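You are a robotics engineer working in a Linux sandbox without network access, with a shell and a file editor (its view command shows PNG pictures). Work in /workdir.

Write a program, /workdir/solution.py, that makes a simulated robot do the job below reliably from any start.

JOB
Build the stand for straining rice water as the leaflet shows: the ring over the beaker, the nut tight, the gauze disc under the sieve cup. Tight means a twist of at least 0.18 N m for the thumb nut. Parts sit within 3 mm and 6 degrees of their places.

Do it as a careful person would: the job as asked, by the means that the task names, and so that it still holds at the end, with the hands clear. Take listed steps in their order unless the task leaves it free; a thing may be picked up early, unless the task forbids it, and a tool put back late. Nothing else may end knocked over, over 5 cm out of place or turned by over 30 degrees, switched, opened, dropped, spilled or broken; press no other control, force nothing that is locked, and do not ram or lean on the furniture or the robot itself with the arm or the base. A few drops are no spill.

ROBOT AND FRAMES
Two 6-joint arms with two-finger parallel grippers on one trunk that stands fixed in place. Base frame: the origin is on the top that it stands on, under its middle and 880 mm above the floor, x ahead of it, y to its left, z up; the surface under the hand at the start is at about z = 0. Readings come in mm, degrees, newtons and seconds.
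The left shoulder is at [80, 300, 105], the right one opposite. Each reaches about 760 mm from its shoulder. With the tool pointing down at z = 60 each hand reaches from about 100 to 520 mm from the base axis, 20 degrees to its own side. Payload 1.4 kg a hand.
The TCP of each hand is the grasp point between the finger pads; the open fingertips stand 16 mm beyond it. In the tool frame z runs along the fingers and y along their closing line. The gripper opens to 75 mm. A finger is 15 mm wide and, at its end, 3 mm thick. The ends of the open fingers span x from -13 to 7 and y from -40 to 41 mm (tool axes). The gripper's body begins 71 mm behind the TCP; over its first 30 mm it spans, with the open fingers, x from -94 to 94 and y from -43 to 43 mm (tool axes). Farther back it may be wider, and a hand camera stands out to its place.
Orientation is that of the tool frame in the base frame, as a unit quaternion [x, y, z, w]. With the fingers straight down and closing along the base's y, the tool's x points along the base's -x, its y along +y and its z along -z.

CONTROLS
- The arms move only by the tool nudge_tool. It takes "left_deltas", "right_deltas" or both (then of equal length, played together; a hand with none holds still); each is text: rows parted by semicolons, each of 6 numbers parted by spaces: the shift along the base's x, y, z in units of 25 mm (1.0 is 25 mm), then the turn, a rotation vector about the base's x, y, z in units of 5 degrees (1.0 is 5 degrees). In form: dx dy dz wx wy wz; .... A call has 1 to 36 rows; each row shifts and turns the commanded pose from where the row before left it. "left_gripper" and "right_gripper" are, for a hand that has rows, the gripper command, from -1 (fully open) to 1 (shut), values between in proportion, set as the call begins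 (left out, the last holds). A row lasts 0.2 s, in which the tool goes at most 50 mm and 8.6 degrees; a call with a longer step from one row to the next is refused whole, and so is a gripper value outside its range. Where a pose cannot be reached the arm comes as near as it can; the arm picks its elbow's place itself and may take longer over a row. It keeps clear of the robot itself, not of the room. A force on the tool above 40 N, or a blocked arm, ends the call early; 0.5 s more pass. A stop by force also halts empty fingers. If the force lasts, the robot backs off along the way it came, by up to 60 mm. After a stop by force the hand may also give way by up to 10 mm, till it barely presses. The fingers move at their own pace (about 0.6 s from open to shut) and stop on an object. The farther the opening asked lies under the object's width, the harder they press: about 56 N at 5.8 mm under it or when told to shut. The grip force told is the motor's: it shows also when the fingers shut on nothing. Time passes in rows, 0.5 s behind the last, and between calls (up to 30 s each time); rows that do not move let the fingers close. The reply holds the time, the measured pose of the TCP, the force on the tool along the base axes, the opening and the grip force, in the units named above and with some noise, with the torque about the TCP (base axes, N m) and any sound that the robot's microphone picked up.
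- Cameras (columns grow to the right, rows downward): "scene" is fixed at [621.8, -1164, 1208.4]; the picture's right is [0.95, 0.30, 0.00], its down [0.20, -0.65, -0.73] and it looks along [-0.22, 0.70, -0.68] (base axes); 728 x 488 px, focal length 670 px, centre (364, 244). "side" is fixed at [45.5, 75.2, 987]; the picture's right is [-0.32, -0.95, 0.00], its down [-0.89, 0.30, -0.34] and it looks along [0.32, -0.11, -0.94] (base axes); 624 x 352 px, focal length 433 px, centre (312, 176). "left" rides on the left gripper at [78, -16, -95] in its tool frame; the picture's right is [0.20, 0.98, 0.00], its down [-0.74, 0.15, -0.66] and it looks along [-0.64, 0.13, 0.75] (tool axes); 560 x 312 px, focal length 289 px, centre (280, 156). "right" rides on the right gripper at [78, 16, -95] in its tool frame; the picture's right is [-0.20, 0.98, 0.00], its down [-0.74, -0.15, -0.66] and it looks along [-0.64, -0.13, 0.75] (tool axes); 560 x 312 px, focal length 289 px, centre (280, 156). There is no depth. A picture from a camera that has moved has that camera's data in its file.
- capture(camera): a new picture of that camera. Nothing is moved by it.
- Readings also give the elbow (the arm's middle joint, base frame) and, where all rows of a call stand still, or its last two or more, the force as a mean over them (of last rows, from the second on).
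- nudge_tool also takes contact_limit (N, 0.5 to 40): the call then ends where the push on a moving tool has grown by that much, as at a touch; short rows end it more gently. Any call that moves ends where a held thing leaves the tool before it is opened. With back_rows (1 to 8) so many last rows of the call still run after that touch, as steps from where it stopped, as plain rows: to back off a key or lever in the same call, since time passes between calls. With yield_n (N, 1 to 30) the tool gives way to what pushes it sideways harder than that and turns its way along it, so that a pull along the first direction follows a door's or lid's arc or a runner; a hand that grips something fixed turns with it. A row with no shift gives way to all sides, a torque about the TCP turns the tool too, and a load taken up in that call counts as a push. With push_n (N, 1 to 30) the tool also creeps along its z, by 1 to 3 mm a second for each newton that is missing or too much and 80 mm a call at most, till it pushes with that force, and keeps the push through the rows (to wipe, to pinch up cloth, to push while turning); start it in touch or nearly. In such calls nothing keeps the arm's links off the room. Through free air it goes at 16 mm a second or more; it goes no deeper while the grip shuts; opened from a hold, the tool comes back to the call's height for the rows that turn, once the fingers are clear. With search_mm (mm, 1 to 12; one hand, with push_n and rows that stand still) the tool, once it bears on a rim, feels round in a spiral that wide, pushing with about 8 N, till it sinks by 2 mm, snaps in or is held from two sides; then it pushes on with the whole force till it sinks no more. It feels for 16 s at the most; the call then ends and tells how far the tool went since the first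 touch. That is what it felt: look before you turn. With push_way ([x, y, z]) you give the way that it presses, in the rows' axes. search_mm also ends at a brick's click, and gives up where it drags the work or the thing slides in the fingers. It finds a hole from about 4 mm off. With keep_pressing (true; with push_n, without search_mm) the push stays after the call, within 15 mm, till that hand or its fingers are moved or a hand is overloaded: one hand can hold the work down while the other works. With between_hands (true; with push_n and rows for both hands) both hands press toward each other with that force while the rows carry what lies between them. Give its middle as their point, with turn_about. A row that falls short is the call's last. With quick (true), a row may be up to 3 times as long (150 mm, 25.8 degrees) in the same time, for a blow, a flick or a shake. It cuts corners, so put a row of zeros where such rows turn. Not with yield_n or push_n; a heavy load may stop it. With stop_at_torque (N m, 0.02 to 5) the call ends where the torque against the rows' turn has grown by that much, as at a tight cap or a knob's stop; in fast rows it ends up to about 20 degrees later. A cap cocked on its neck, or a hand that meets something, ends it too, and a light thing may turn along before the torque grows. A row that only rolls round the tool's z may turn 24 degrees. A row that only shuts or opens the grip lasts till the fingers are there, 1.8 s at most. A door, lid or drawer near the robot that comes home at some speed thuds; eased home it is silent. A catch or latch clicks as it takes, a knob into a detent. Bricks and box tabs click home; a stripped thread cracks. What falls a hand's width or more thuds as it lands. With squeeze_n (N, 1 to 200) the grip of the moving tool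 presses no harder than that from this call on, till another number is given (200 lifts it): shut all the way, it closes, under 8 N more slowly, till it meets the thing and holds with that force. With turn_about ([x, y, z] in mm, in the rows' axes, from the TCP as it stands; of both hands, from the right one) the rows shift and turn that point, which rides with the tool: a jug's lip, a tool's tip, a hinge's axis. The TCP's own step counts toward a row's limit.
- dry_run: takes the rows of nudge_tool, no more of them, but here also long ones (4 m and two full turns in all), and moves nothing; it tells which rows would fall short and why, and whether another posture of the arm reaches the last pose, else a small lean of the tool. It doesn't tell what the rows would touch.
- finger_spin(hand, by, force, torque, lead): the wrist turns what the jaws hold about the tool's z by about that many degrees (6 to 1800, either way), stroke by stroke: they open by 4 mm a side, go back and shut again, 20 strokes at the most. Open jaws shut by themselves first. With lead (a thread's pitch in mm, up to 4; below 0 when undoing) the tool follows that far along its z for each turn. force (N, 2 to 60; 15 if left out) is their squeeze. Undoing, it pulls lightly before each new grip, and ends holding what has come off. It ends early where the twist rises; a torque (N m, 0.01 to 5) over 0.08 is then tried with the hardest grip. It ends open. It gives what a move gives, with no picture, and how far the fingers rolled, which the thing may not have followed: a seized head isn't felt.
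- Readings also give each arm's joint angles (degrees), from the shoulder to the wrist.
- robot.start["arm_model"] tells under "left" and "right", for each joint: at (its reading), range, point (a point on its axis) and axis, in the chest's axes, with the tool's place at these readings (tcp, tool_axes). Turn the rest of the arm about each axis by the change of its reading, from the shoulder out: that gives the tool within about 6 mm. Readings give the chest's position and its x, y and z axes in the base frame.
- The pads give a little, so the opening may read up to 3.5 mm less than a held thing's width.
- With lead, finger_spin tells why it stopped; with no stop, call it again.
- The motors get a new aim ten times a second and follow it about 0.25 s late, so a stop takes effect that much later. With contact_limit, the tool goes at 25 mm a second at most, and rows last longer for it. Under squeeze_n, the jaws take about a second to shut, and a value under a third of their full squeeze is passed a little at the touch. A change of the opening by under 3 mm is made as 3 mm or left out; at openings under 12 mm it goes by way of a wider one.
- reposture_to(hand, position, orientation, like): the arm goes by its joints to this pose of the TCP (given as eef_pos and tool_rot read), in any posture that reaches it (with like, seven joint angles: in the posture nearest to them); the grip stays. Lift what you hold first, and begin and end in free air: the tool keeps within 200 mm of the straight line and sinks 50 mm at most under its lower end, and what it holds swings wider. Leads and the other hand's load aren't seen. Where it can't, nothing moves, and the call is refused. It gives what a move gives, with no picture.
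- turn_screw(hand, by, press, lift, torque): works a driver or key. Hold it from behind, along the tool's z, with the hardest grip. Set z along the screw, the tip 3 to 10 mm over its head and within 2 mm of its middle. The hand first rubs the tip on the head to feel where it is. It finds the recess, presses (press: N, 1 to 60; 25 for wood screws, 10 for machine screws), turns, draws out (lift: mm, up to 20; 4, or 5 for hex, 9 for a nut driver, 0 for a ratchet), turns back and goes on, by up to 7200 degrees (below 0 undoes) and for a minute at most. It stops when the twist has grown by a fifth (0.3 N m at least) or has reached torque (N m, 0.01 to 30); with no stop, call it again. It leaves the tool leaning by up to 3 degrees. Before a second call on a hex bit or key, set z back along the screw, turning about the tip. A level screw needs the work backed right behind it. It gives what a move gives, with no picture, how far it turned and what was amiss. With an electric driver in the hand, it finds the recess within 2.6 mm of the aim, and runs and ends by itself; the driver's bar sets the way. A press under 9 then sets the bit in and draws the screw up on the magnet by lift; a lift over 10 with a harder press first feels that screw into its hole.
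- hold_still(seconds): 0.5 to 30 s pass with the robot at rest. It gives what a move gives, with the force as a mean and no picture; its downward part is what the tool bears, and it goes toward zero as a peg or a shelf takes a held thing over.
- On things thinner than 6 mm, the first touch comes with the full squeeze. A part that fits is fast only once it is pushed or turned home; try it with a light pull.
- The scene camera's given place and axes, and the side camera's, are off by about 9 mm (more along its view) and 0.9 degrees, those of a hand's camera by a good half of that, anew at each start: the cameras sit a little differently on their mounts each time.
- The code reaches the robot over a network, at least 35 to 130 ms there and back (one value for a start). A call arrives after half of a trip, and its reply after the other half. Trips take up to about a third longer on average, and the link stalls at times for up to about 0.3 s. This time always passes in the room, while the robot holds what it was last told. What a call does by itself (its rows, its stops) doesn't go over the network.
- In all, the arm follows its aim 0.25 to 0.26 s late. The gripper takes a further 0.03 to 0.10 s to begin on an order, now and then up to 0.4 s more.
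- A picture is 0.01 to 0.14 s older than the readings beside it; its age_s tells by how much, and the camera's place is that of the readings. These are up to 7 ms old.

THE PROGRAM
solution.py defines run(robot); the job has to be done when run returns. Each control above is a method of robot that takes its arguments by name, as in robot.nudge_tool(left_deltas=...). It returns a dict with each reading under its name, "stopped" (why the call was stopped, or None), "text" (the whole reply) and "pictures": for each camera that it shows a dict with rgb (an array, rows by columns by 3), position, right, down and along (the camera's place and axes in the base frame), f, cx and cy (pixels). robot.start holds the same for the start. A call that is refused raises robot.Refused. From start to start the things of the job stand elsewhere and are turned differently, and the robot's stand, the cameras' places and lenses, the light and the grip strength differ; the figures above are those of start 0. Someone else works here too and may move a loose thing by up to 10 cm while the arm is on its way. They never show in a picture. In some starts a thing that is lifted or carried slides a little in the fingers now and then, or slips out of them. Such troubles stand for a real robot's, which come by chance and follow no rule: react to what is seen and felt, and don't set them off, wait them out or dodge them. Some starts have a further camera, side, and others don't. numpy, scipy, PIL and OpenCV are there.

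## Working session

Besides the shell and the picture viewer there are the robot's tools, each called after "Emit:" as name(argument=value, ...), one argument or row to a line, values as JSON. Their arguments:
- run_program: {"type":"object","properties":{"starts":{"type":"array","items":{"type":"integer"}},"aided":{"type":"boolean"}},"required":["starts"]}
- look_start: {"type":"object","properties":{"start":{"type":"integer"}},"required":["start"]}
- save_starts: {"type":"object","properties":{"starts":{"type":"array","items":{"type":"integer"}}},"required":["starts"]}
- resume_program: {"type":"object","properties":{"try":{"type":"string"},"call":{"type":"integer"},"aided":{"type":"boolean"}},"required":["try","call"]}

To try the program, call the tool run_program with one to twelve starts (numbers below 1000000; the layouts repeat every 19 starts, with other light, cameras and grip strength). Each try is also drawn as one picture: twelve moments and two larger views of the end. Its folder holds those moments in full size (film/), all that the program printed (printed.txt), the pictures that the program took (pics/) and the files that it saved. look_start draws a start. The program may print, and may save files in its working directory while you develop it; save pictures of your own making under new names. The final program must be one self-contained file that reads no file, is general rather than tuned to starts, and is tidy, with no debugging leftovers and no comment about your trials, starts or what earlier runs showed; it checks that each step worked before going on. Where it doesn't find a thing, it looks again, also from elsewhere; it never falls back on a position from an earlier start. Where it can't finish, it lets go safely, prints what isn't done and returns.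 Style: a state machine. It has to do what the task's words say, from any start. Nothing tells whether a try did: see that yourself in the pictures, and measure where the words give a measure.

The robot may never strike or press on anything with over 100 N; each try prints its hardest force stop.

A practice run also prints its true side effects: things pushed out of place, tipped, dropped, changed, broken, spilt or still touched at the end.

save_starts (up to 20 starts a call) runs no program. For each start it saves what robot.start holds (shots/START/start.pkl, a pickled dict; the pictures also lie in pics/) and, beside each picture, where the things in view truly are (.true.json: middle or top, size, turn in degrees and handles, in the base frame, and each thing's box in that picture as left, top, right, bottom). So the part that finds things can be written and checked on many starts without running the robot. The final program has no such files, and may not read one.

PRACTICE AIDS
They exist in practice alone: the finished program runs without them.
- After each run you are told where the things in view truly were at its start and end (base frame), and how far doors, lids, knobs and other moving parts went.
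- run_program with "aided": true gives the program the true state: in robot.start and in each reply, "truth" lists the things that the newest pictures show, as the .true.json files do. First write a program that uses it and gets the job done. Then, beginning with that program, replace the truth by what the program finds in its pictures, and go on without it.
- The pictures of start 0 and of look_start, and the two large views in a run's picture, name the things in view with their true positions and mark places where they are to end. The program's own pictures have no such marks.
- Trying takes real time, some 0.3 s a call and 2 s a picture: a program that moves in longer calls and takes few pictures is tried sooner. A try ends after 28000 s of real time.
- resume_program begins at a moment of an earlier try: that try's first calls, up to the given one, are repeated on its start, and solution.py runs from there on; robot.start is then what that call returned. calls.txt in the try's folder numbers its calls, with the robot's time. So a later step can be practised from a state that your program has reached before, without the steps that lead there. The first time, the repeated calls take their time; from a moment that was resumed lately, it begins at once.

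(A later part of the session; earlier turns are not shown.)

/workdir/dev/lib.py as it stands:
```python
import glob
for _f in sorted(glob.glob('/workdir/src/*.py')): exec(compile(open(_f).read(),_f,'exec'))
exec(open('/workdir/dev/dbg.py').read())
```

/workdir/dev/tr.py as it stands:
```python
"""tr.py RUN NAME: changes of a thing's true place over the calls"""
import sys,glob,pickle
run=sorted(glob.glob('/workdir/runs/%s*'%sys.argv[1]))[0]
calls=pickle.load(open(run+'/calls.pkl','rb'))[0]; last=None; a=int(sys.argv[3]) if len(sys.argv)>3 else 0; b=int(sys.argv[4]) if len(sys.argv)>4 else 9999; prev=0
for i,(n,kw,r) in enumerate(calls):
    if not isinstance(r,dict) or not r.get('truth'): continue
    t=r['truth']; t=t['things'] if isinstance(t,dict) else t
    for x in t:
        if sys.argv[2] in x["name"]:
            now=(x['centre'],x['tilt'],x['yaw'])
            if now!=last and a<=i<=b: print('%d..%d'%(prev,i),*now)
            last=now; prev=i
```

```bash
cd /workdir; export OMP_NUM_THREADS=1 OPENBLAS_NUM_THREADS=1; ./L 026_start37 48 100 210 | grep -v -E "trim|route" | head -50;  sed -n 95,100p runs/026_start37/calls.txt; python3 dev/show.py 026_start37 117r 132l 137r 144r 150r 157l
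```

```text
 48 look lr post True at [20.2 45.8 26.1 -0.1 -0.1 -0.8] TRUE [20 46 105] t0 y-90.0 err [0 -0.1 0.1] t0 | fix=0.51 fix=0.55 post=0.51(1.6)
 48 DONE post [0.1 0.1 0.2 0.8] TRUE [20 46 105] t0 y-90.0 err [0 -0.1 0.1] t0
 48 == advance ['post'] t=86.2
 52 == choose ['post'] t=100.3
 52 plan right pitch 115 bearing 14 > 45 STOP [-85.7 104.3 25.8 -35.2 84.9 35.2]
 52 == approach ['nut'] t=100.3
 55 look r nut True at [153 -12.8 13.8 -10.7 89.4 10.8] TRUE [161 -11 14] t90 y106.0 err [-0.2 0 -0.2] t90 | fix=0.60 nut=0.65(2.2)
 58 look r nut True at [153.1 -12.4 14.2 -12.3 89.1 12.4] TRUE [161 -11 14] t90 y106.0 err [-0.2 0.7 0.2] t90 | fix=0.57 nut=0.47(1.6)
 58 search nut True [152 -12.6 15.2 -12.5 88.7 13.9] TRUE [161 -11 14] t90 y106.0 err [-1.3 0.7 1.3] t89 | nut=0.47(1.6) nut=0.34(1.1) nut=0.25(0.8) nut=0.46(1.5) nut=0.29(1.0) nut=0.20(0.7)
 58 == grasp ['nut'] t=119.5
 60 jaws r (48,) 48.1
 61 line r off [1.1 -0.2 2.3 0 -0.4 -0.1] F [0.9 0.4 1.7] w 48.1
 62 look r nut True at [152.9 -12.5 14.4 -12.6 88.9 12.7] TRUE [161 -11 14] t90 y106.0 err [-0.4 0.7 0.4] t90 | fix=0.46 nut=0.40(1.3)
 64 line r off [0.9 0 1.7 0.1 -0.3 0.2] F [-0.2 0.1 0.9] w 48.1
 66 jaws r (0, 30) 26.2
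 66 == lift ['nut'] t=131.0
 67 line r off [-2.6 -1.7 -5.3 -0.4 0.8 0] F [-4.5 -2.8 -2.8] w 26.2
 68 look r nut True misfit [235.2 -118.6 8.3 -0.3 0.7 -29.6] slip [2.2 0.3 0.9 0.2 0.8 1] TRUE [158 -12 33] t91 y103.0 err [-0.7 -0.1 1] t91 | fix=0.59 nut=0.48(1.6)
 68 == carry ['nut'] t=133.0
 68 plan right pitch 116 bearing 16 > 46 STOP [-85.7 104.3 25.8 -35.2 84.9 35.2]
 71 == set_down ['nut'] t=150.8
 72 look r nut True misfit [0.6 -6.1 27.3 -1.1 0.1 -0.2] slip [0 0 -0.1 -0.4 0 -0.4] TRUE [-78 105 52] t90 y134.0 err [-1.4 -1.1 1] t91 | fix=0.53 nut=0.50(1.7)
 74 line r off [-0.3 -0.3 -0.5 0 0.5 -0.2] F [0.8 -0.2 0.6] w 26.2
 78 dip/press ((10.516128614918745), 1) [-1.1 -0.9 0.8 -0.7 0.9 -0.2]
 78 == release ['nut'] t=158.2
 80 jaws r (48,) 48.3
 81 line r off [-0.8 -1.7 -3.9 -0.2 0.2 0.1] F [-0.1 1.2 -1.1] w 48.3
 83 jaws r (75,) 75.0
 83 == check ['nut'] t=164.2
 84 look r nut True at [-86.4 103 26.7 -35.3 86 35.1] TRUE [-80 109 26] t90 y135.0 err [-0.8 -0.3 0.6] t91 | fix=0.51 nut=0.48(1.6)
 84 == choose ['nut'] t=164.2
 84 plan right pitch 35 bearing 61 > 60 
 84 == approach ['beaker'] t=164.2
 87 look r beaker True at [-133.1 169.2 12.6 0.2 -0.2 2] TRUE [-133 169 55] t0 y-30.0 err [-0.2 0 0.1] t0 | fix=0.52 beak=0.36(1.5)
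 87 search beaker True [-133.1 169.3 12.6 0.3 -0.2 3.3] TRUE [-133 169 55] t0 y-30.0 err [-0.2 0 0.1] t0 | beak=0.11(0.2) beak=0.13(0.0) beak=0.11(0.0) beak=0.16(0.4) beak=0.11(0.1) beak=0.12(0.1)
 87 == grasp ['beaker'] t=171.7
 89 jaws r (75,) 75.0
 91 line r off [1.8 0.3 1.5 0.3 -0.3 -0.3] F [0.3 -0.2 2] w 75.0
 92 look r beaker True at [-133.2 169.1 12.7 0.2 -0.1 3.1] TRUE [-133 169 55] t0 y-30.0 err [-0.3 0 0.2] t0 | fix=0.54 beak=0.44(1.8)
 93 line r off [0.5 0.3 0.7 0.1 0.1 0] F [-0.3 -0.3 1.4] w 75.0
 95 jaws r (0, 15) 55.0
 95 == lift ['beaker'] t=182.7
 96 line r off [-1.1 -3.5 -5.5 -0.5 0.4 0.1] F [-0.1 -0.3 -2.7] w 55.0
 97 look r beaker True misfit [-155.2 193.2 11.7 -0.3 0.2 3.4] slip [1.5 -0.1 -0.6 0.1 0.2 -0.2] TRUE [-135 166 79] t1 y-30.0 err [-0.1 -0.6 1.2] t0 | fix=0.60 beak=0.44(1.8)
 97 == carry ['beaker'] t=184.9
 97 plan right pitch 35 bearing 63 > 60 
 99 STOPPED stopped in row 29 (right hand): the held thing left the tool; the commanded pose is now the measured one
100 == recover ['beaker'] t=197.0
95 182.7 s nudge_tool
96 184.9 s nudge_tool
97 184.9 s capture
98 189.7 s reposture_to
99 196.3 s nudge_tool
100 197.0 s reposture_to
```

View /workdir/v/a.png

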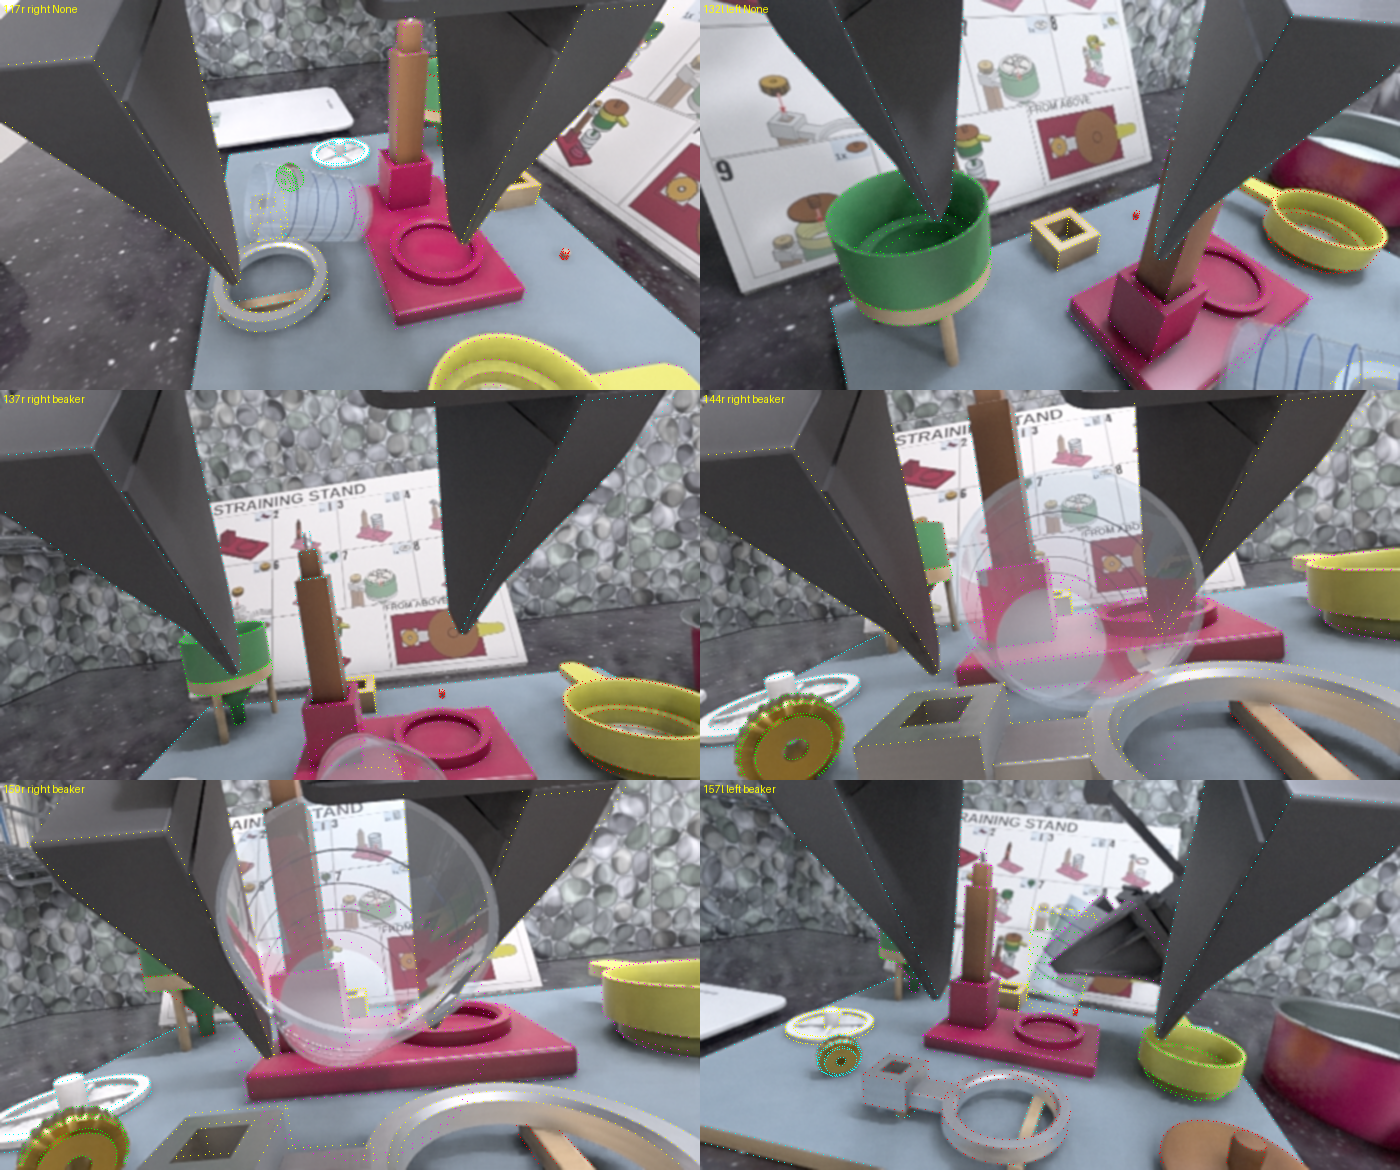

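```bash
cd /workdir; ls runs | tr '\n' ' '; echo; grep -l "left the tool" runs/*/printed.txt runs/*/log.txt 2>/dev/null; grep -H -E "left the tool|slid|not seen in the hand" runs/*/printed.txt | cut -c1-150 | uniq -c; grep -H SOUND runs/*/log.txt | cut -c1-160 | head -30
```

```text
003_start6 004_start25 005_start25 006_start25 007_start25 008_start25 008_start3 009_start25 009_start3 010_start25 011_start25 012_start25 013_start25 014_start25 015_start25 016_start25 017_start25 018_start25 019_start0 019_start1 019_start2 019_start5 020_start1 020_start15 020_start18 020_start4 021_start1 021_start18 021_start2 021_start4 022_start1 023_start16 023_start18 023_start2 023_start4 024_start11 024_start3 024_start4 024_start5 024_start7 024_start9 025_start19 025_start23 025_start24 025_start27 025_start29 025_start30 026_start31 026_start32 026_start33 026_start34 026_start36 026_start37 
runs/012_start25/printed.txt
runs/014_start25/printed.txt
runs/019_start2/printed.txt
runs/020_start18/printed.txt
runs/023_start18/printed.txt
runs/024_start9/printed.txt
runs/026_start37/printed.txt
runs/012_start25/log.txt
runs/014_start25/log.txt
runs/019_start2/log.txt
runs/020_start18/log.txt
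runs/023_start18/log.txt
runs/024_start9/log.txt
runs/026_start37/log.txt
      1 runs/012_start25/printed.txt:nut: the right arm stopped: stopped in row 1 (right hand): the held thing left the tool; the commanded pose is now the me
      1 runs/014_start25/printed.txt:nut: the left arm stopped: stopped in row 5 (left hand): the held thing left the tool; the commanded pose is now the meas
      1 runs/017_start25/printed.txt:disc: not seen in the hand
      1 runs/019_start2/printed.txt:disc: the right arm stopped: stopped in row 9 (right hand): the held thing left the tool; the commanded pose is now the me
      1 runs/020_start18/printed.txt:nut: the right arm stopped: stopped in row 7 (right hand): the held thing left the tool; the commanded pose is now the me
      3 runs/021_start1/printed.txt:lid: not seen in the hand
      1 runs/021_start18/printed.txt:post: not seen in the hand
      1 runs/023_start18/printed.txt:nut: stopped in row 14 (right hand): the held thing left the tool; the commanded pose is now the measured one
      1 runs/024_start11/printed.txt:post: slid in the fingers
      1 runs/024_start9/printed.txt:disc: stopped in row 18 (right hand): the held thing left the tool; the commanded pose is now the measured one
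      1 runs/026_start33/printed.txt:cup: slid in the fingers
      1 runs/026_start37/printed.txt:beaker: stopped in row 29 (right hand): the held thing left the tool; the commanded pose is now the measured one
      9 runs/026_start37/printed.txt:beaker: not seen in the hand
runs/022_start1/log.txt: 61 SOUND heard: thud, thud
runs/024_start9/log.txt:478 SOUND heard: thud
```

```bash
cd /workdir; ./L 026_start33 495 612 200 | grep -v -E "trim|route|line|jaws" | cut -c1-175; python3 dev/tr.py 026_start33 'sieve cup' 505
```

```text
495 == choose ['disc'] t=948.1
495 plan left pitch 40 bearing 24 > -75 
495 == approach ['cup'] t=948.1
499 look l cup True at [8.6 -152.1 11.9 -0.1 -0.1 8.5] TRUE [30 -152 29] t0 y0.0 err [0.4 3.2 -0.1] t0 | fix=0.42 cup=0.52(1.6)
499 search cup True [8.8 -152.1 11.9 0 -0.1 10.6] TRUE [30 -152 29] t0 y0.0 err [0.5 4 -0.1] t0 | cup=0.15(0.5) cup=0.52(1.6) cup=0.52(1.6) cup=0.52(1.6) cup=0.52(1.6) cup=0.5
499 == grasp ['cup'] t=964.6
504 look l cup True at [8.6 -152.1 11.9 0 0 8.5] TRUE [30 -152 29] t0 y0.0 err [0.5 3.1 -0.1] t0 | fix=0.41 cup=0.55(1.7)
509 == lift ['cup'] t=979.4
511 look l cup True misfit [-10.8 -121 -143.9 -1.5 -0.2 97.5] slip [0.8 1.2 1.6 0.2 -0.1 0.7] TRUE [29 -151 59] t1 y-1.0 err [1 3.3 0.3] t1 | fix=0.36 fix=0.35 cup=0.53(1.6)
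511 == carry ['cup'] t=981.4
511 plan left pitch 40 bearing 23 > -74 
516 == align ['cup'] t=1006.5
518 look rl cup True misfit [-2.5 5.7 32.1 1.1 0.3 -14.3] slip [0.3 0.2 -0.4 9.3 -0.1 11.2] TRUE [13 -46 235] t2 y-98.0 err [-1.5 0.4 -0.4] t2 | fix=0.49 fix=0.59 cup=0.49(1.5
518 == recover ['cup'] t=1006.5
519 look l cup True misfit [-2.5 5.7 32.1 1.2 0.2 -14.3] slip [0.3 0.2 -0.4 9.2 0 11.1] TRUE [13 -46 235] t2 y-98.0 err [-1.5 0.3 -0.4] t2 | fix=0.58 cup=0.49(1.5)
519 == lift ['cup'] t=1006.5
521 look l cup True misfit [-2.3 5.3 30.3 1.7 1 -14.2] slip [0.4 0.2 -0.2 9.2 0.2 11] TRUE [14 -46 233] t2 y-98.0 err [-2 -0.2 -0.4] t3 | fix=0.55 cup=0.49(1.5)
521 == carry ['cup'] t=1008.5
521 plan left pitch 40 bearing -74 > -60 
527 == align ['cup'] t=1026.3
529 look rl cup True misfit [-0.7 0 34.1 0.1 0.1 0.4] slip [0 0.1 -0.1 0 -0.2 -0.1] TRUE [21 -52 237] t1 y-84.0 err [-2 0.1 -0.1] t1 | fix=0.47 fix=0.50 cup=0.49(1.5)
532 look rl cup True misfit [-1.9 0.4 19.1 -0.1 0 -0.2] slip [-0.1 0.1 -0.1 -0.1 -0.2 -0.1] TRUE [20 -52 222] t1 y-84.0 err [-2.2 0.6 -0.1] t1 | fix=0.46 fix=0.32 fix=0.32 cup
532 == insert ['cup'] t=1028.7
535 dip/press ((11.070747814432622), 4) [0.3 -1.6 7.4 0.8 1.3 -0.4]
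538 dip/press (4,) [-1.9 -1.4 0.1 -0.4 -0.2 -0.2]
540 look rl cup True misfit [-0.7 -1.1 0.7 -0.6 0 -0.1] slip [-0.1 0 -0.2 0.1 -0.3 -0.2] TRUE [20 -52 203] t0 y-84.0 err [-1.6 -0.7 0.6] t0 | fix=0.45 fix=0.45 cup=0.54(1.6)
540 == centre ['cup'] t=1036.3
543 == release ['cup'] t=1040.0
547 == check ['cup'] t=1045.2
549 look rl cup True at [20.2 -28.1 185.9 0.3 0.6 -89.3] TRUE [22 -51 203] t1 y-84.0 err [-1.5 0.6 -0.3] t1 | fix=0.47 fix=0.56 cup=0.56(1.7)
549 DONE cup [1.3 0.2 0.1 0.7] TRUE [22 -51 203] t1 y-84.0 err [-1.5 0.6 -0.3] t1
549 == advance ['cup'] t=1045.2
553 == choose ['cup'] t=1057.7
553 plan left pitch 35 bearing -45 > -44 
553 == approach ['lid'] t=1057.7
556 look l lid None at [-96.7 -124.3 12.2 0.1 0.1 -0.4] TRUE [-97 -124 28] t0 y97.0 err [0.3 -0.3 -0.3] t0 | fix=0.45
559 look l lid True at [-97.1 -124.6 12.2 0 0 -0.6] TRUE [-97 -124 28] t0 y97.0 err [-0.1 -0.5 -0.3] t0 | fix=0.43 lid=0.68(2.1)
559 search lid True [-97 -124.7 12 -0.2 -0.2 -1.8] TRUE [-97 -124 28] t0 y97.0 err [0 -0.6 -0.5] t0 | lid=0.69(2.1) lid=0.69(2.1) lid=0.69(2.1) lid=0.04(0.1) lid=0.11(0.3)
559 == grasp ['lid'] t=1069.3
563 look l lid True at [-97 -124.5 12.2 -0.2 -0.2 -1.1] TRUE [-97 -124 28] t0 y97.0 err [0 -0.5 -0.3] t0 | fix=0.44 lid=0.58(1.8)
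567 == lift ['lid'] t=1080.2
569 look l lid True misfit [-117.1 -93.3 -179.9 -0.4 -0.5 -2.1] slip [0.2 0.3 -0.4 0.3 -0.2 0.1] TRUE [-97 -121 48] t1 y98.0 err [0 -0.8 0.4] t0 | fix=0.39 fix=0.39 lid=0.47(1
569 == carry ['lid'] t=1082.1
569 plan left pitch 35 bearing -46 > -44 
573 == align ['lid'] t=1097.7
575 look rl lid True misfit [-0.1 2.2 28.1 0.5 0.2 -0.3] slip [0 0.1 -0.1 -0.1 0.2 0.2] TRUE [19 -27 256] t2 y100.0 err [1.5 0.4 0.3] t1 | fix=0.48 fix=0.36 fix=0.38 lid=0.52(
581 look rl lid True misfit [-0.5 2 12.2 0.8 0 -0.2] slip [0.2 0.1 0 0 0.3 0.3] TRUE [19 -27 241] t2 y100.0 err [1 0.1 -0.5] t1 | fix=0.47 fix=0.42 lid=0.55(1.7)
581 == insert ['lid'] t=1103.6
584 dip/press ((9.232345639913177), 4) [0.6 0.1 2 1.9 1 -0.4]
586 dip/press (4,) [-0.1 0.5 0.2 1.9 1.2 -0.3]
588 look rl lid True misfit [0.5 0.9 0.6 0.9 0.8 -0.6] slip [-0.1 -0.1 0.3 0.3 -1.1 0.1] TRUE [20 -29 228] t1 y99.0 err [0.8 0.3 0.5] t1 | fix=0.49 fix=0.48 lid=0.57(1.7)
588 == centre ['lid'] t=1109.6
591 == release ['lid'] t=1113.4
595 == check ['lid'] t=1118.8
597 look rl lid True at [21.1 -28.1 213 0.9 -0.2 0.8] TRUE [20 -29 229] t1 y99.0 err [1.1 0.7 -0.5] t1 | fix=0.55 fix=0.54 lid=0.69(2.1)
597 DONE lid [1 0.3 0.8 0] TRUE [20 -29 229] t1 y99.0 err [1.1 0.7 -0.5] t1
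597 == advance ['lid'] t=1118.8
601 == review ['lid'] t=1132.0
604 look r None None | fix=0.43
609 look l None None | fix=0.48
609 == withdraw ['lid'] t=1150.0
611 == report ['lid'] t=1155.5
508..509 [365.0, -107.0, 29.0] 0 -1.0
509..510 [364.0, -106.0, 59.0] 1 -1.0
511..512 [364.0, -106.0, 61.0] 1 -1.0
512..513 [292.0, -51.0, 283.0] 1 -85.0
513..514 [348.0, -2.0, 237.0] 2 -98.0
514..515 [348.0, -2.0, 236.0] 2 -98.0
515..516 [348.0, -1.0, 235.0] 2 -98.0
519..520 [349.0, -1.0, 233.0] 2 -98.0
524..525 [356.0, -7.0, 237.0] 1 -84.0
529..530 [355.0, -7.0, 222.0] 1 -84.0
532..533 [356.0, -7.0, 218.0] 1 -84.0
533..534 [357.0, -8.0, 214.0] 2 -84.0
534..535 [358.0, -9.0, 210.0] 2 -84.0
535..536 [356.0, -8.0, 203.0] 1 -84.0
536..537 [355.0, -7.0, 203.0] 0 -84.0
541..542 [357.0, -6.0, 203.0] 0 -84.0
543..544 [357.0, -6.0, 203.0] 1 -84.0
```

```bash
cd /workdir; export OMP_NUM_THREADS=1 OPENBLAS_NUM_THREADS=1; python3 dev/show.py 026_start33 zoom=cup 499 504 529 549 604 609; grep -n "cup" runs/026_start33/log.txt | head -8 | cut -c1-200
```

```text
8:  4 search cup True [   8.2 -151.6   12.    -0.1   -0.    78.1] TRUE [  30. -152.   29.] t0 y0.0 err [-17.3  22.    0. ] t0 | cup=0.56(1.7) cup=0.49(1.5) cup=0.54(1.6) cup=0.57(1.7)
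436:495 == approach ['cup'] t=948.1
438:499 look l cup True at [   8.6 -152.1   11.9   -0.1   -0.1    8.5] TRUE [  30. -152.   29.] t0 y0.0 err [ 0.4  3.2 -0.1] t0 | fix=0.42 cup=0.52(1.6)
439:499 search cup True [   8.8 -152.1   11.9   -0.    -0.1   10.6] TRUE [  30. -152.   29.] t0 y0.0 err [ 0.5  4.  -0.1] t0 | cup=0.15(0.5) cup=0.52(1.6) cup=0.52(1.6) cup=0.52(1.6) cup=0.52(1.6) cup
440:499 == grasp ['cup'] t=964.6
444:504 look l cup True at [   8.6 -152.1   11.9   -0.    -0.     8.5] TRUE [  30. -152.   29.] t0 y0.0 err [ 0.5  3.1 -0.1] t0 | fix=0.41 cup=0.55(1.7)
448:509 == lift ['cup'] t=979.4
450:511 look l cup True misfit [ -10.8 -121.  -143.9   -1.5   -0.2   97.5] slip [ 0.8  1.2  1.6  0.2 -0.1  0.7] TRUE [  29. -151.   59.] t1 y-1.0 err [1.  3.3 0.3] t1 | fix=0.36 fix=0.35 cup=0.53(1.6)
```

View /workdir/v/a.png

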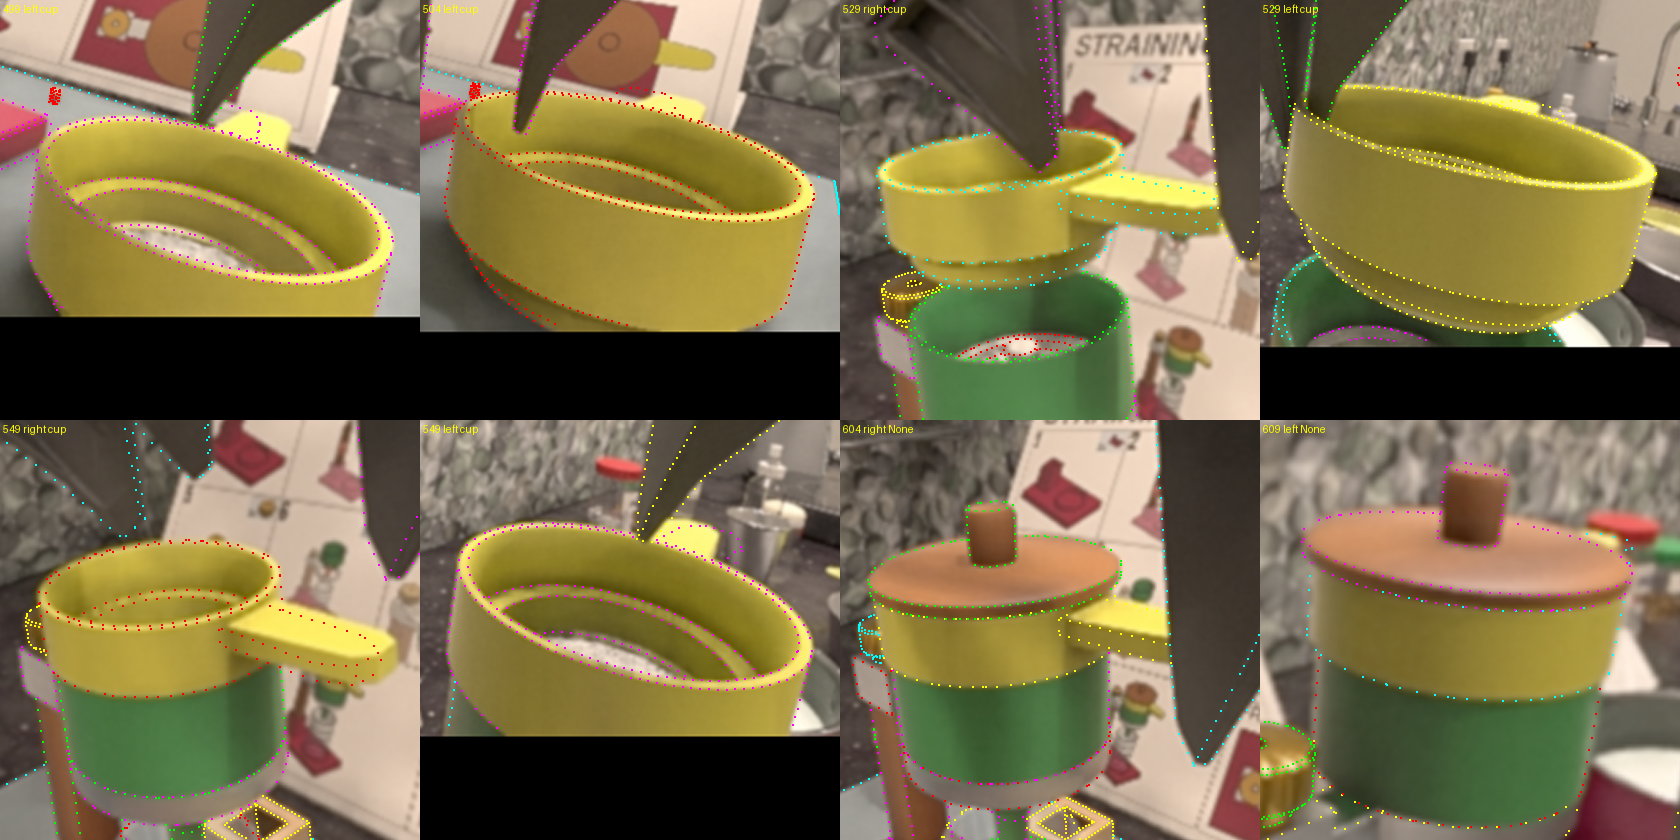

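```bash
cd /workdir; export OMP_NUM_THREADS=1 OPENBLAS_NUM_THREADS=1; ./L 026_start36 544 596 190 | grep -v -E "route" | cut -c1-165 | head -42; python3 dev/show.py 026_start36 zoom=cup 548 551 556 560
```

```text
544 == choose ['disc'] t=967.3
544 plan left pitch 30 bearing -60 > -120 STOP [-80 130 12 0 0 -60]
544 == approach ['cup'] t=967.3
548 look l cup True at [8.9 -152.8 11.8 -0.1 0 0.3] TRUE [30 -152 29] t0 y0.0 err [1 -0.6 -0.1] t0 | fix=0.67 cup=0.61(1.9)
551 look l cup True at [8.8 -152.7 12 -0.1 0 0.3] TRUE [30 -152 29] t0 y0.0 err [0.9 -0.5 0] t0 | fix=0.66 cup=0.61(1.9)
551 search cup True [8.7 -152.6 12.1 -0.1 0 0.1] TRUE [30 -152 29] t0 y0.0 err [0.8 -0.6 0.1] t0 | cup=0.61(1.8) cup=0.13(0.4) cup=0.19(0.6) cup=0.59(1.8) cup=0.59(1
551 == grasp ['cup'] t=987.4
553 jaws l (26,) 25.7
554 line l off [-0.1 0.7 -2.3 0 0.4 0.1] F [-0.8 -1.2 1.7] w 25.7
554 trim True 0 [-0.1 0.7 -2.3 0 0.4 0.1]
555 look l cup True at [8.9 -152.7 12 -0.1 -0.1 0.3] TRUE [30 -152 29] t0 y0.0 err [1 -0.6 0.1] t0 | fix=0.63 cup=0.58(1.8)
557 line l off [-2.5 2.5 -8.4 1 0.9 0.1] F [-0.2 3.1 0.3] w 25.7
565 trim False 8 [-1.8 1.8 -4.6 0.7 0.4 -0.1]
566 jaws l (0, 35) 8.9
566 == recover ['cup'] t=1009.7
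567 jaws l (26,) 25.9
568 line l off [1.9 -1.9 2.8 -0.4 -0.3 0.2] F [0.2 0.8 -1.5] w 25.9
570 jaws l (75,) 74.4
570 == seek ['cup'] t=1015.5
576 look r None None | fix=0.48
576 search cup True [5.2 -153.5 12 0 0 30.3] TRUE [27 -153 29] t0 y1.0 err [-2.7 10.7 0] t0 | cup=0.51(1.6) cup=0.64(1.9) cup=0.63(1.9) cup=0.57(1.7) cup=0.56(1.7) c
576 == choose ['cup'] t=1032.9
576 plan right pitch 0 bearing 45 > -45 STOP [-80 130 12 0 0 -60]
576 == approach ['cup'] t=1032.9
579 look r cup True at [4.9 -153.6 12.1 0.1 0 1.1] TRUE [27 -153 29] t0 y1.0 err [0 -0.2 0.1] t0 | fix=0.42 cup=0.49(1.5)
579 search cup True [5 -153.4 11.9 0.4 -0.3 1.1] TRUE [27 -153 29] t0 y1.0 err [0.1 -0.1 0] t0 | cup=0.49(1.5) cup=0.10(0.3) cup=0.11(0.3) cup=0.49(1.5) cup=0.49(1.5
579 == choose ['cup'] t=1049.7
579 plan right pitch 25 bearing 46 > 45 STOP [-80 130 12 0 0 0]
579 == approach ['cup'] t=1049.7
582 look r cup True at [5.1 -153.4 11.9 0.2 -0.2 1.4] TRUE [27 -153 29] t0 y1.0 err [0.2 0.1 0] t0 | fix=0.48 cup=0.61(1.9)
582 search cup True [5.3 -153.4 11.7 0.1 -0.3 2.2] TRUE [27 -153 29] t0 y1.0 err [0.4 0.4 -0.2] t0 | cup=0.18(0.5) cup=0.16(0.5) cup=0.19(0.6) cup=0.62(1.9) cup=0.61
582 == grasp ['cup'] t=1067.4
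584 jaws r (26,) 27.4
586 line r off [-0.4 -0.9 -1.1 -0.1 0 -0.1] F [-0.2 -0.9 1.5] w 27.4
586 trim True 0 [-0.3 -0.9 -1.1 -0.1 0 -0.1]
587 look r cup True at [5.1 -153.6 11.9 0.1 -0.2 1.2] TRUE [27 -153 29] t0 y1.0 err [0.2 -0.1 -0.1] t0 | fix=0.55 cup=0.60(1.8)
588 line r off [0.3 -1.2 0.1 0.1 0.2 -0.4] F [0.4 -0.2 1.3] w 27.4
588 trim True 0 [0.3 -1.2 0.1 0.1 0.2 -0.4]
590 jaws r (0, 35) 3.4
590 == lift ['cup'] t=1080.7
591 line r off [-1.8 -1.8 -2.1 -0.1 0.2 -0.2] F [0.6 -0.8 -2.4] w 3.4
592 look r cup True misfit [83 -284.1 22.4 -0.2 0 2.5] slip [-1.2 0.4 0.2 -0.3 0 -1.4] TRUE [25 -153 51] t0 y2.0 err [0.1 -0.1 0.4] t0 | fix=0.43 cup=0.61(1.8)
```

```bash
cd /workdir; sed -n 1,231p src/10_geometry.py | sed -n '18,231p'
```

```text
OTHER = {'left': 'right', 'right': 'left'}
SIDE = {'left': 1, 'right': -1}
X, Y, Z = np.eye(3)


class Setback(Exception):
    """A step did not work; the state machine decides how to go on."""


class NoWay(Setback):
    """An arm has not got to its goal, for want of a free way."""


class Resistance(Setback):
    """A turn ended early because the twist against it rose."""


# ---------------------------------------------------------------------------------------------------- geometry

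def norm(v):
    return np.linalg.norm(v, axis=-1)


def unit(v):
    return v / np.maximum(norm(v), 1e-12)[..., None]


def ramp(value, zero, one):
    return np.clip((value - zero) / (one - zero), 0, 1)


def skew(v):
    return np.cross(np.eye(3), np.asarray(v)[..., None, :])


def turn(w):
    """Rotation matrices of rotation vectors."""
    w = np.asarray(w, float)
    angle, K = norm(w)[..., None, None] * RAD, skew(unit(w))
    return np.eye(3) + np.sin(angle) * K + (1 - np.cos(angle)) * (K @ K)


def rotvec(R):
    """Rotation vectors of rotation matrices."""
    v = np.stack([R[..., 2, 1] - R[..., 1, 2], R[..., 0, 2] - R[..., 2, 0], R[..., 1, 0] - R[..., 0, 1]], -1)
    cosine = R[..., 0, 0] + R[..., 1, 1] + R[..., 2, 2] - 1
    return unit(v) * np.arctan2(norm(v), cosine)[..., None] / RAD


def pose(p=(0, 0, 0), R=np.eye(3)):
    p, R = np.asarray(p, float), np.asarray(R, float)
    T = np.zeros(np.broadcast_shapes(p.shape[:-1], R.shape[:-2]) + (4, 4))
    T[..., :3, :3], T[..., :3, 3], T[..., 3, 3] = R, p, 1
    return T


def yawed(angle, p=(0, 0, 0)):
    return pose(p, turn(np.multiply.outer(angle, Z)))


def raised(T, height):
    return pose(Z * height) @ T


def origin(T):
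    return T[..., :3, 3]


def axes(T):
    return T[..., :3, :3]


def inverse(T):
    R = np.swapaxes(axes(T), -1, -2)
    return pose(-(R @ origin(T)[..., None])[..., 0], R)


def place(T, points):
    """Carries one point or a list of points by each of the poses T."""
    points = np.asarray(points, float)
    if points.ndim == 1:
        return axes(T) @ points + origin(T)
    return points @ np.swapaxes(axes(T), -1, -2) + origin(T)[..., None, :]


def moved(T, step):
    """Shifts T and turns it about its own origin, both along the outer axes."""
    return pose(origin(T) + step[..., :3], turn(step[..., 3:]) @ axes(T))


def gap(A, B):
    """The step that moves A to B."""
    return np.concatenate([origin(B) - origin(A), rotvec(axes(B) @ np.swapaxes(axes(A), -1, -2))], -1)


def between(A, B, count):
    """Poses on the straight way from A to B, without A."""
    return moved(A, np.outer(np.arange(1, count + 1) / count, gap(A, B)))


def tilt(T):
    return np.arccos(np.clip(T[..., 2, 2], -1, 1)) / RAD


def heading(T):
    return np.arctan2(T[..., 1, 0] - T[..., 0, 1], T[..., 0, 0] + T[..., 1, 1]) / RAD


def bearing(tool):
    """The way that a tool leans, or would lean, seen from above."""
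    return np.arctan2(-tool[..., 0, 1], tool[..., 1, 1]) / RAD


def wrap(angle, period=360):
    return (angle + period / 2) % period - period / 2


def aim(yaw, pitch):
    """Tool axes with the fingers pointing down, leaning by pitch toward the bearing yaw."""
    return turn(np.multiply.outer(yaw, Z)) @ turn(np.multiply.outer(pitch, -Y)) @ np.diag([-1., 1., -1.])


def grid(*ranges):
    return np.array(list(itertools.product(*ranges)), float)


def circle(radius, z, count=16, at=(0, 0)):
    a = (np.arange(count) + .5) * 2 * np.pi / count
    return np.c_[at[0] + radius * np.cos(a), at[1] + radius * np.sin(a), np.full(count, z)]


def lathe(profile, at=(0, 0), sides=48):
    """Solid of (radius, z) pairs; with four sides it is square, and the radius is half its width."""
    scale = np.sqrt(2) if sides == 4 else 1.001
    return np.array([circle(r * scale, z, sides, at) for r, z in profile])


def loft(outlines):
    """Closed solid through counterclockwise outlines of rising z."""
    rings = np.array(outlines, float)
    ends = np.repeat(rings[[0, -1]].mean(1, keepdims=True), rings.shape[1], 1)
    return np.concatenate([ends[:1], rings, ends[1:]])


def slab(*levels):
    """Solid through rectangles (x0, x1, y0, y1, z)."""
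    return loft([[(x1, y1, z), (x0, y1, z), (x0, y0, z), (x1, y0, z)] for x0, x1, y0, y1, z in levels])


def box(x0, x1, y0, y1, z0, z1):
    return slab((x0, x1, y0, y1, z0), (x0, x1, y0, y1, z1))


class Mesh:
    """Quad mesh that gives a thing's outline in a picture and tells what it hides."""

    def __init__(self, *solids):
        corners, quads, edges = [], [], []
        for solid in solids:
            rows, sides = solid.shape[:2]
            v = sum(map(len, corners)) + np.arange(rows * sides).reshape(rows, sides)
            q = sum(map(len, quads)) + np.arange((rows - 1) * sides).reshape(rows - 1, sides)
            w = np.roll(v, -1, 1)
            corners.append(solid.reshape(-1, 3))
            quads.append(np.stack([v[:-1], w[:-1], w[1:], v[1:]], -1).reshape(-1, 4))
            edges.append(np.stack([v[1:-1], w[1:-1], q[:-1], q[1:]], -1).reshape(-1, 4))
            edges.append(np.stack([v[:-1], v[1:], q, np.roll(q, 1, 1)], -1).reshape(-1, 4))
        self.corners, self.quads, self.edges = np.vstack(corners), np.vstack(quads), np.vstack(edges)
        c = self.corners[self.quads]
        cross = np.cross(c[:, 2] - c[:, 0], c[:, 3] - c[:, 1])
        self.normals, self.middles = unit(cross), c.mean(1)
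        self.sharp = (self.normals[self.edges[:, 2]] * self.normals[self.edges[:, 3]]).sum(1) < .88
        self.centre = (self.corners.min(0) + self.corners.max(0)) / 2
        self.radius = norm(self.corners - self.centre).max()
        rng = np.random.default_rng(0)
        picked = rng.choice(len(c), 96, p=norm(cross) / norm(cross).sum())
        self.samples = (c[picked] * rng.dirichlet(np.ones(4) / 2, 96)[..., None]).sum(1)

    def outline(self, eye):
        """Ends of the silhouette and crease edges seen from eye, and which of them are silhouettes."""
        front = ((eye - self.middles) * self.normals).sum(1) > 0
        a, b = front[self.edges[:, 2]], front[self.edges[:, 3]]
        use = (a != b) | (a & b & self.sharp)
        ends = np.where(a[use, None], self.edges[use, :2], self.edges[use, 1::-1])
        return self.corners[ends[:, 0]], self.corners[ends[:, 1]], (a != b)[use]


@dataclass
class Block:
    """Box for collision checks."""
    low: tuple
    high: tuple

    def distance(self, points):
        d = np.maximum(np.subtract(self.low, points), points - self.high)
        return norm(np.maximum(d, 0)) + np.minimum(d.max(-1), 0)


@dataclass
class Tube:
    """Upright tube for collision checks; solid where the inner radius is negative."""
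    radii: tuple
    heights: tuple
    at: tuple = (0, 0)

    def distance(self, points):
        r, z = np.hypot(points[..., 0] - self.at[0], points[..., 1] - self.at[1]), points[..., 2]
        a = np.maximum(self.radii[0] - r, r - self.radii[1])
        b = np.maximum(self.heights[0] - z, z - self.heights[1])
        return np.hypot(np.maximum(a, 0), np.maximum(b, 0)) + np.minimum(np.maximum(a, b), 0)


def rod(radius, z0, z1, at=(0, 0)):
    return Tube((-radius, radius), (z0, z1), at)
```

```bash
cd /workdir; sed -n 1,104p src/30_arm.py; cat > dev/calls.py <<'E'
import sys,pickle,numpy as np
np.set_printoptions(precision=2,suppress=True,linewidth=220)
calls,_=pickle.load(open('/workdir/runs/%s/calls.pkl'%sys.argv[1],'rb')); h=sys.argv[2]
for i in range(int(sys.argv[3]),int(sys.argv[4])+1):
    n,k,r=calls[i]
    if isinstance(r,str): print(i,n,r[:100]); continue
    d=k.get(h+'_deltas'); s=''
    if d: a=np.array([x.split() for x in d.split(';')],float); s='%d rows %s'%(len(a),(a.sum(0)*[25,25,25,5,5,5]).round(1))
    print(i,n[:7],s,np.array(r.get(h+'_joint angles',[])),np.array(r.get(h+'_eef_pos',[])),np.array(r.get(h+'_force',[])))
E
python3 dev/calls.py 026_start36 left 552 569
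```

```text
# -------------------------------------------------------------------------------------------------------- arms

# how far a command leads a joint that slides down or up its range, and what each degree of the shoulder's lean adds
FRICTION = np.array([(.7, 1.15, 1.3, 1.45, 1, 1.05), (.55, 1.1, .9, 1.15, .8, .85)])
LOADING = np.array([0, .018, .004, 0, 0, 0])
STIFFNESS = np.array([80, 80, 80, 10, 10, 10]) * RAD      # N m a degree
PLAY, PLAY_WIDTH = np.array([.2, .03, .03, .05, .18, .1]), np.array([.22, 1, 1, 1, .7, .8])
WIDEST = 75
ELBOW = 30, 132         # straighter, the arm has no reach to spare; bent farther, the hand would meet its own arm


class Chain:
    """Kinematics of an arm in the base frame, for one posture or many."""

    def __init__(self, model, chest):
        self.live = [i for i, (low, high) in enumerate(model['range']) if high > low]
        self.zero = np.array(model['at'])[self.live]
        self.low, self.high = np.array(model['range'])[self.live].T
        self.low[2], self.high[2] = ELBOW
        self.points = place(chest, np.array(model['point'])[self.live])
        self.axes = unit(np.array(model['axis'])[self.live]) @ axes(chest).T
        self.end = chest @ pose(model['tcp'], Rotation.from_matrix(np.transpose(model['tool_axes'])).as_matrix())

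    def links(self, joints):
        R = turn(self.axes * (joints - self.zero)[..., None])
        links = pose(self.points - (R @ self.points[..., None])[..., 0], R)
        for i in range(1, 6):
            links[..., i, :, :] = links[..., i - 1, :, :] @ links[..., i, :, :]
        return links

    def tool(self, joints):
        return self.links(joints)[..., -1, :, :] @ self.end

    def jacobian(self, joints, point=None):
        """The tool's pose, and the shift of a point on it and its turn for one degree of each joint."""
        links = self.links(joints)
        tool = links[..., -1, :, :] @ self.end
        spins = (axes(links) @ self.axes[..., None])[..., 0]
        pivots = (axes(links) @ self.points[..., None])[..., 0] + origin(links)
        levers = (origin(tool) if point is None else point)[..., None, :] - pivots
        return tool, np.swapaxes(np.concatenate([np.cross(spins, levers) * RAD, spins], -1), -1, -2)

    def solve(self, goals, start=None, leeway=30):
        """Joint angles nearest to tool poses, and by how many degrees they keep within the joints' limits."""
        joints = np.broadcast_to(self.zero if start is None else start, goals.shape[:-2] + (6,)).copy()
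        weights, low, high = np.array([1, 1, 1, 3, 3, 3.]), self.low - leeway, self.high + leeway
        for _ in range(30):
            tool, J = self.jacobian(joints)
            miss, J = gap(tool, goals) * weights, J * weights[:, None]
            if abs(miss).max() < .01:
                break
            for _ in range(2 - bool(leeway)):
                Jt = np.swapaxes(J, -1, -2)
                step = np.linalg.solve(Jt @ J + .02 * np.eye(6), Jt @ miss[..., None])[..., 0]
                J = J * np.where(step > 0, joints < high, joints > low)[..., None, :]
            step *= 25 / np.maximum(abs(step).max(-1, keepdims=True), 25)
            joints = np.clip(joints + step, low, high)
        margin = np.minimum(joints - self.low, self.high - joints).min(-1)
        return joints, np.where(norm(miss) < .5, margin, -99)


class Arm:
    """The readings of an arm and what it was last told."""

    def __init__(self, hand, start):
        self.hand = hand
        chest = pose(start['chest position'], Rotation.from_matrix(np.transpose(start['chest axes'])).as_matrix())
        self.chain = Chain(start['arm_model'][hand], chest)
        self.read(start)
        self.command = self.reading.copy()
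        self.way, self.rows_sent = np.zeros(6), 0
        self.sliding, self.sticking = np.ones((2, 6)), np.full((2, 6), 1.3)

    def read(self, reply):
        """Takes the joint angles from the reply, refined by its more exact tool pose."""
        hand = self.hand
        self.pose = pose(reply[hand + '_eef_pos'], Rotation.from_quat(reply[hand + '_tool_rot']).as_matrix())
        self.posture = list(reply[hand + '_joint angles'])
        angles = np.array(self.posture)[self.chain.live]
        tool, J = self.chain.jacobian(angles)
        weights = 1 / np.array([.15, .15, .15, .07, .07, .07])
        J, miss = J * weights[:, None], gap(tool, self.pose) * weights
        self.reading = angles + np.linalg.solve(J.T @ J + np.eye(6) / .11 ** 2, J.T @ miss)
        self.width = reply[hand + '_gripper_width']
        self.wrench = np.r_[reply[hand + '_force'], reply[hand + '_wrist_torque']]

    def preload(self):
        """The side of its backlash that each motor bears on, from -1 to 1."""
        return np.tanh((self.command - self.reading) / PLAY_WIDTH)

    def lead(self, factors=1, joints=None):
        """The friction of each joint along its present way, times the factors that were learnt for that way."""
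        leads = (FRICTION + LOADING * (self.reading if joints is None else joints)[1]) * factors
        return self.way * np.where(self.way > 0, leads[1], leads[0])

    def rows(self, commands):
        """The joint commands as rows for nudge_tool, each with the command that it ends on."""
        rows, last = [], self.command
        for command in np.clip(commands, self.chain.low + .5, self.chain.high - .5):
            step = gap(*self.chain.tool(np.array([last, command])))
            count = int(max(norm(step[:3]) / 45, norm(step[3:]) / 7.8)) + 1
            joints = np.linspace(last, command, count + 1)
552 nudge_t 2 rows [ 2.   1.1 17.  -0.5 -1.1 -0. ] [57.5 51.2  0.  42.5 57.7 88.1 -5.7] [ 354.5 -165.3   82.7] [-2.   4.2 -2.6]
553 nudge_t 1 rows [0. 0. 0. 0. 0. 0.] [57.6 51.   0.  42.5 57.5 88.1 -5.6] [ 354.7 -166.1   84.5] [ 1.  -0.2  1.1]
554 nudge_t 6 rows [ 10.8   1.3 -41.6   0.6   1.1   1. ] [56.9 51.5  0.  46.9 52.7 87.6 -5.6] [ 360.9 -166.9   60.9] [-0.8 -1.2  1.7]
555 capture  [] [] []
556 repostu  [56.9 51.5  0.  47.1 52.4 87.7 -5.6] [ 361.3 -167.2   60.4] [ 0.   0.8 -0.8]
557 nudge_t 5 rows [ -3.8  -6.  -33.5   2.   -0.7  -0.4] [57.5 53.4  0.  48.  50.8 88.1 -5.5] [ 358.5 -170.9   40.1] [-0.2  3.1  0.3]
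558 nudge_t 5 rows [ 3.8 -1.  24.9 -1.7 -1.5 -0.8] [57.4 50.8  0.  48.  49.4 88.1 -6. ] [ 363.5 -176.8   66.6] [-2.2  3.1 -0.9]
559 nudge_t 4 rows [-2.3  3.8 -5.   1.1  0.8 -0.2] [57.4 53.2  0.  48.  51.1 88.1 -6. ] [ 358.8 -169.2   41.4] [-0.7  0.6 -0.3]
560 repostu  [57.5 53.1  0.  48.1 51.1 88.1 -6.1] [ 358.4 -169.    41.2] [ 1.4 -1.4  0.5]
561 nudge_t 6 rows [ 3.6 -7.9 12.8 -2.8 -1.1  1. ] [57.5 51.   0.  47.9 49.6 88.1 -5.8] [ 362.9 -176.3   64.2] [-1.6  2.2 -1. ]
562 nudge_t 4 rows [-2.   3.6 -5.2  1.2  0.8  0.1] [57.5 52.8  0.  48.  50.2 88.1 -5.8] [ 360.3 -172.8   46.1] [-0.2  0.8  0. ]
563 nudge_t 5 rows [ 2.4 -3.7  5.  -1.1 -0.9  0.1] [57.5 50.8  0.  48.  49.3 88.7 -5.7] [ 365.  -176.7   66.5] [-1.2  2.6 -0.3]
564 repostu  [57.4 50.8  0.  47.9 49.3 88.8 -5.7] [ 365.7 -176.7   67.1] [-2.1  2.4 -0.2]
565 nudge_t 4 rows [ -8.4   5.5 -22.9   2.6   3.3  -0.7] [57.5 53.   0.  47.9 50.6 88.  -5.8] [ 359.4 -171.6   44.4] [ 0.  -0.7 -0.8]
566 nudge_t 1 rows [0. 0. 0. 0. 0. 0.] [57.5 52.9  0.  48.  50.3 88.1 -5.8] [ 360.2 -172.6   45. ] [ 2.7 -0.9  3.1]
567 nudge_t 1 rows [0. 0. 0. 0. 0. 0.] [57.5 53.   0.  47.9 50.4 88.2 -5.8] [ 360.3 -172.7   45.1] [-0.2  1.7 -0.2]
568 nudge_t 9 rows [-5.1  6.2 61.1 -2.3 -1.5 -0.2] [57.4 50.9  0.  43.5 56.3 88.1 -5.8] [ 357.3 -166.8   82. ] [ 0.2  0.8 -1.5]
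569 nudge_t 2 rows [  1.7  -0.3 -24.1   1.8   1.1   0.2] [57.4 50.9  0.  43.7 56.4 88.1 -5.8] [ 356.5 -166.2   80.6] [ 0.9 -2.1  0.8]
```

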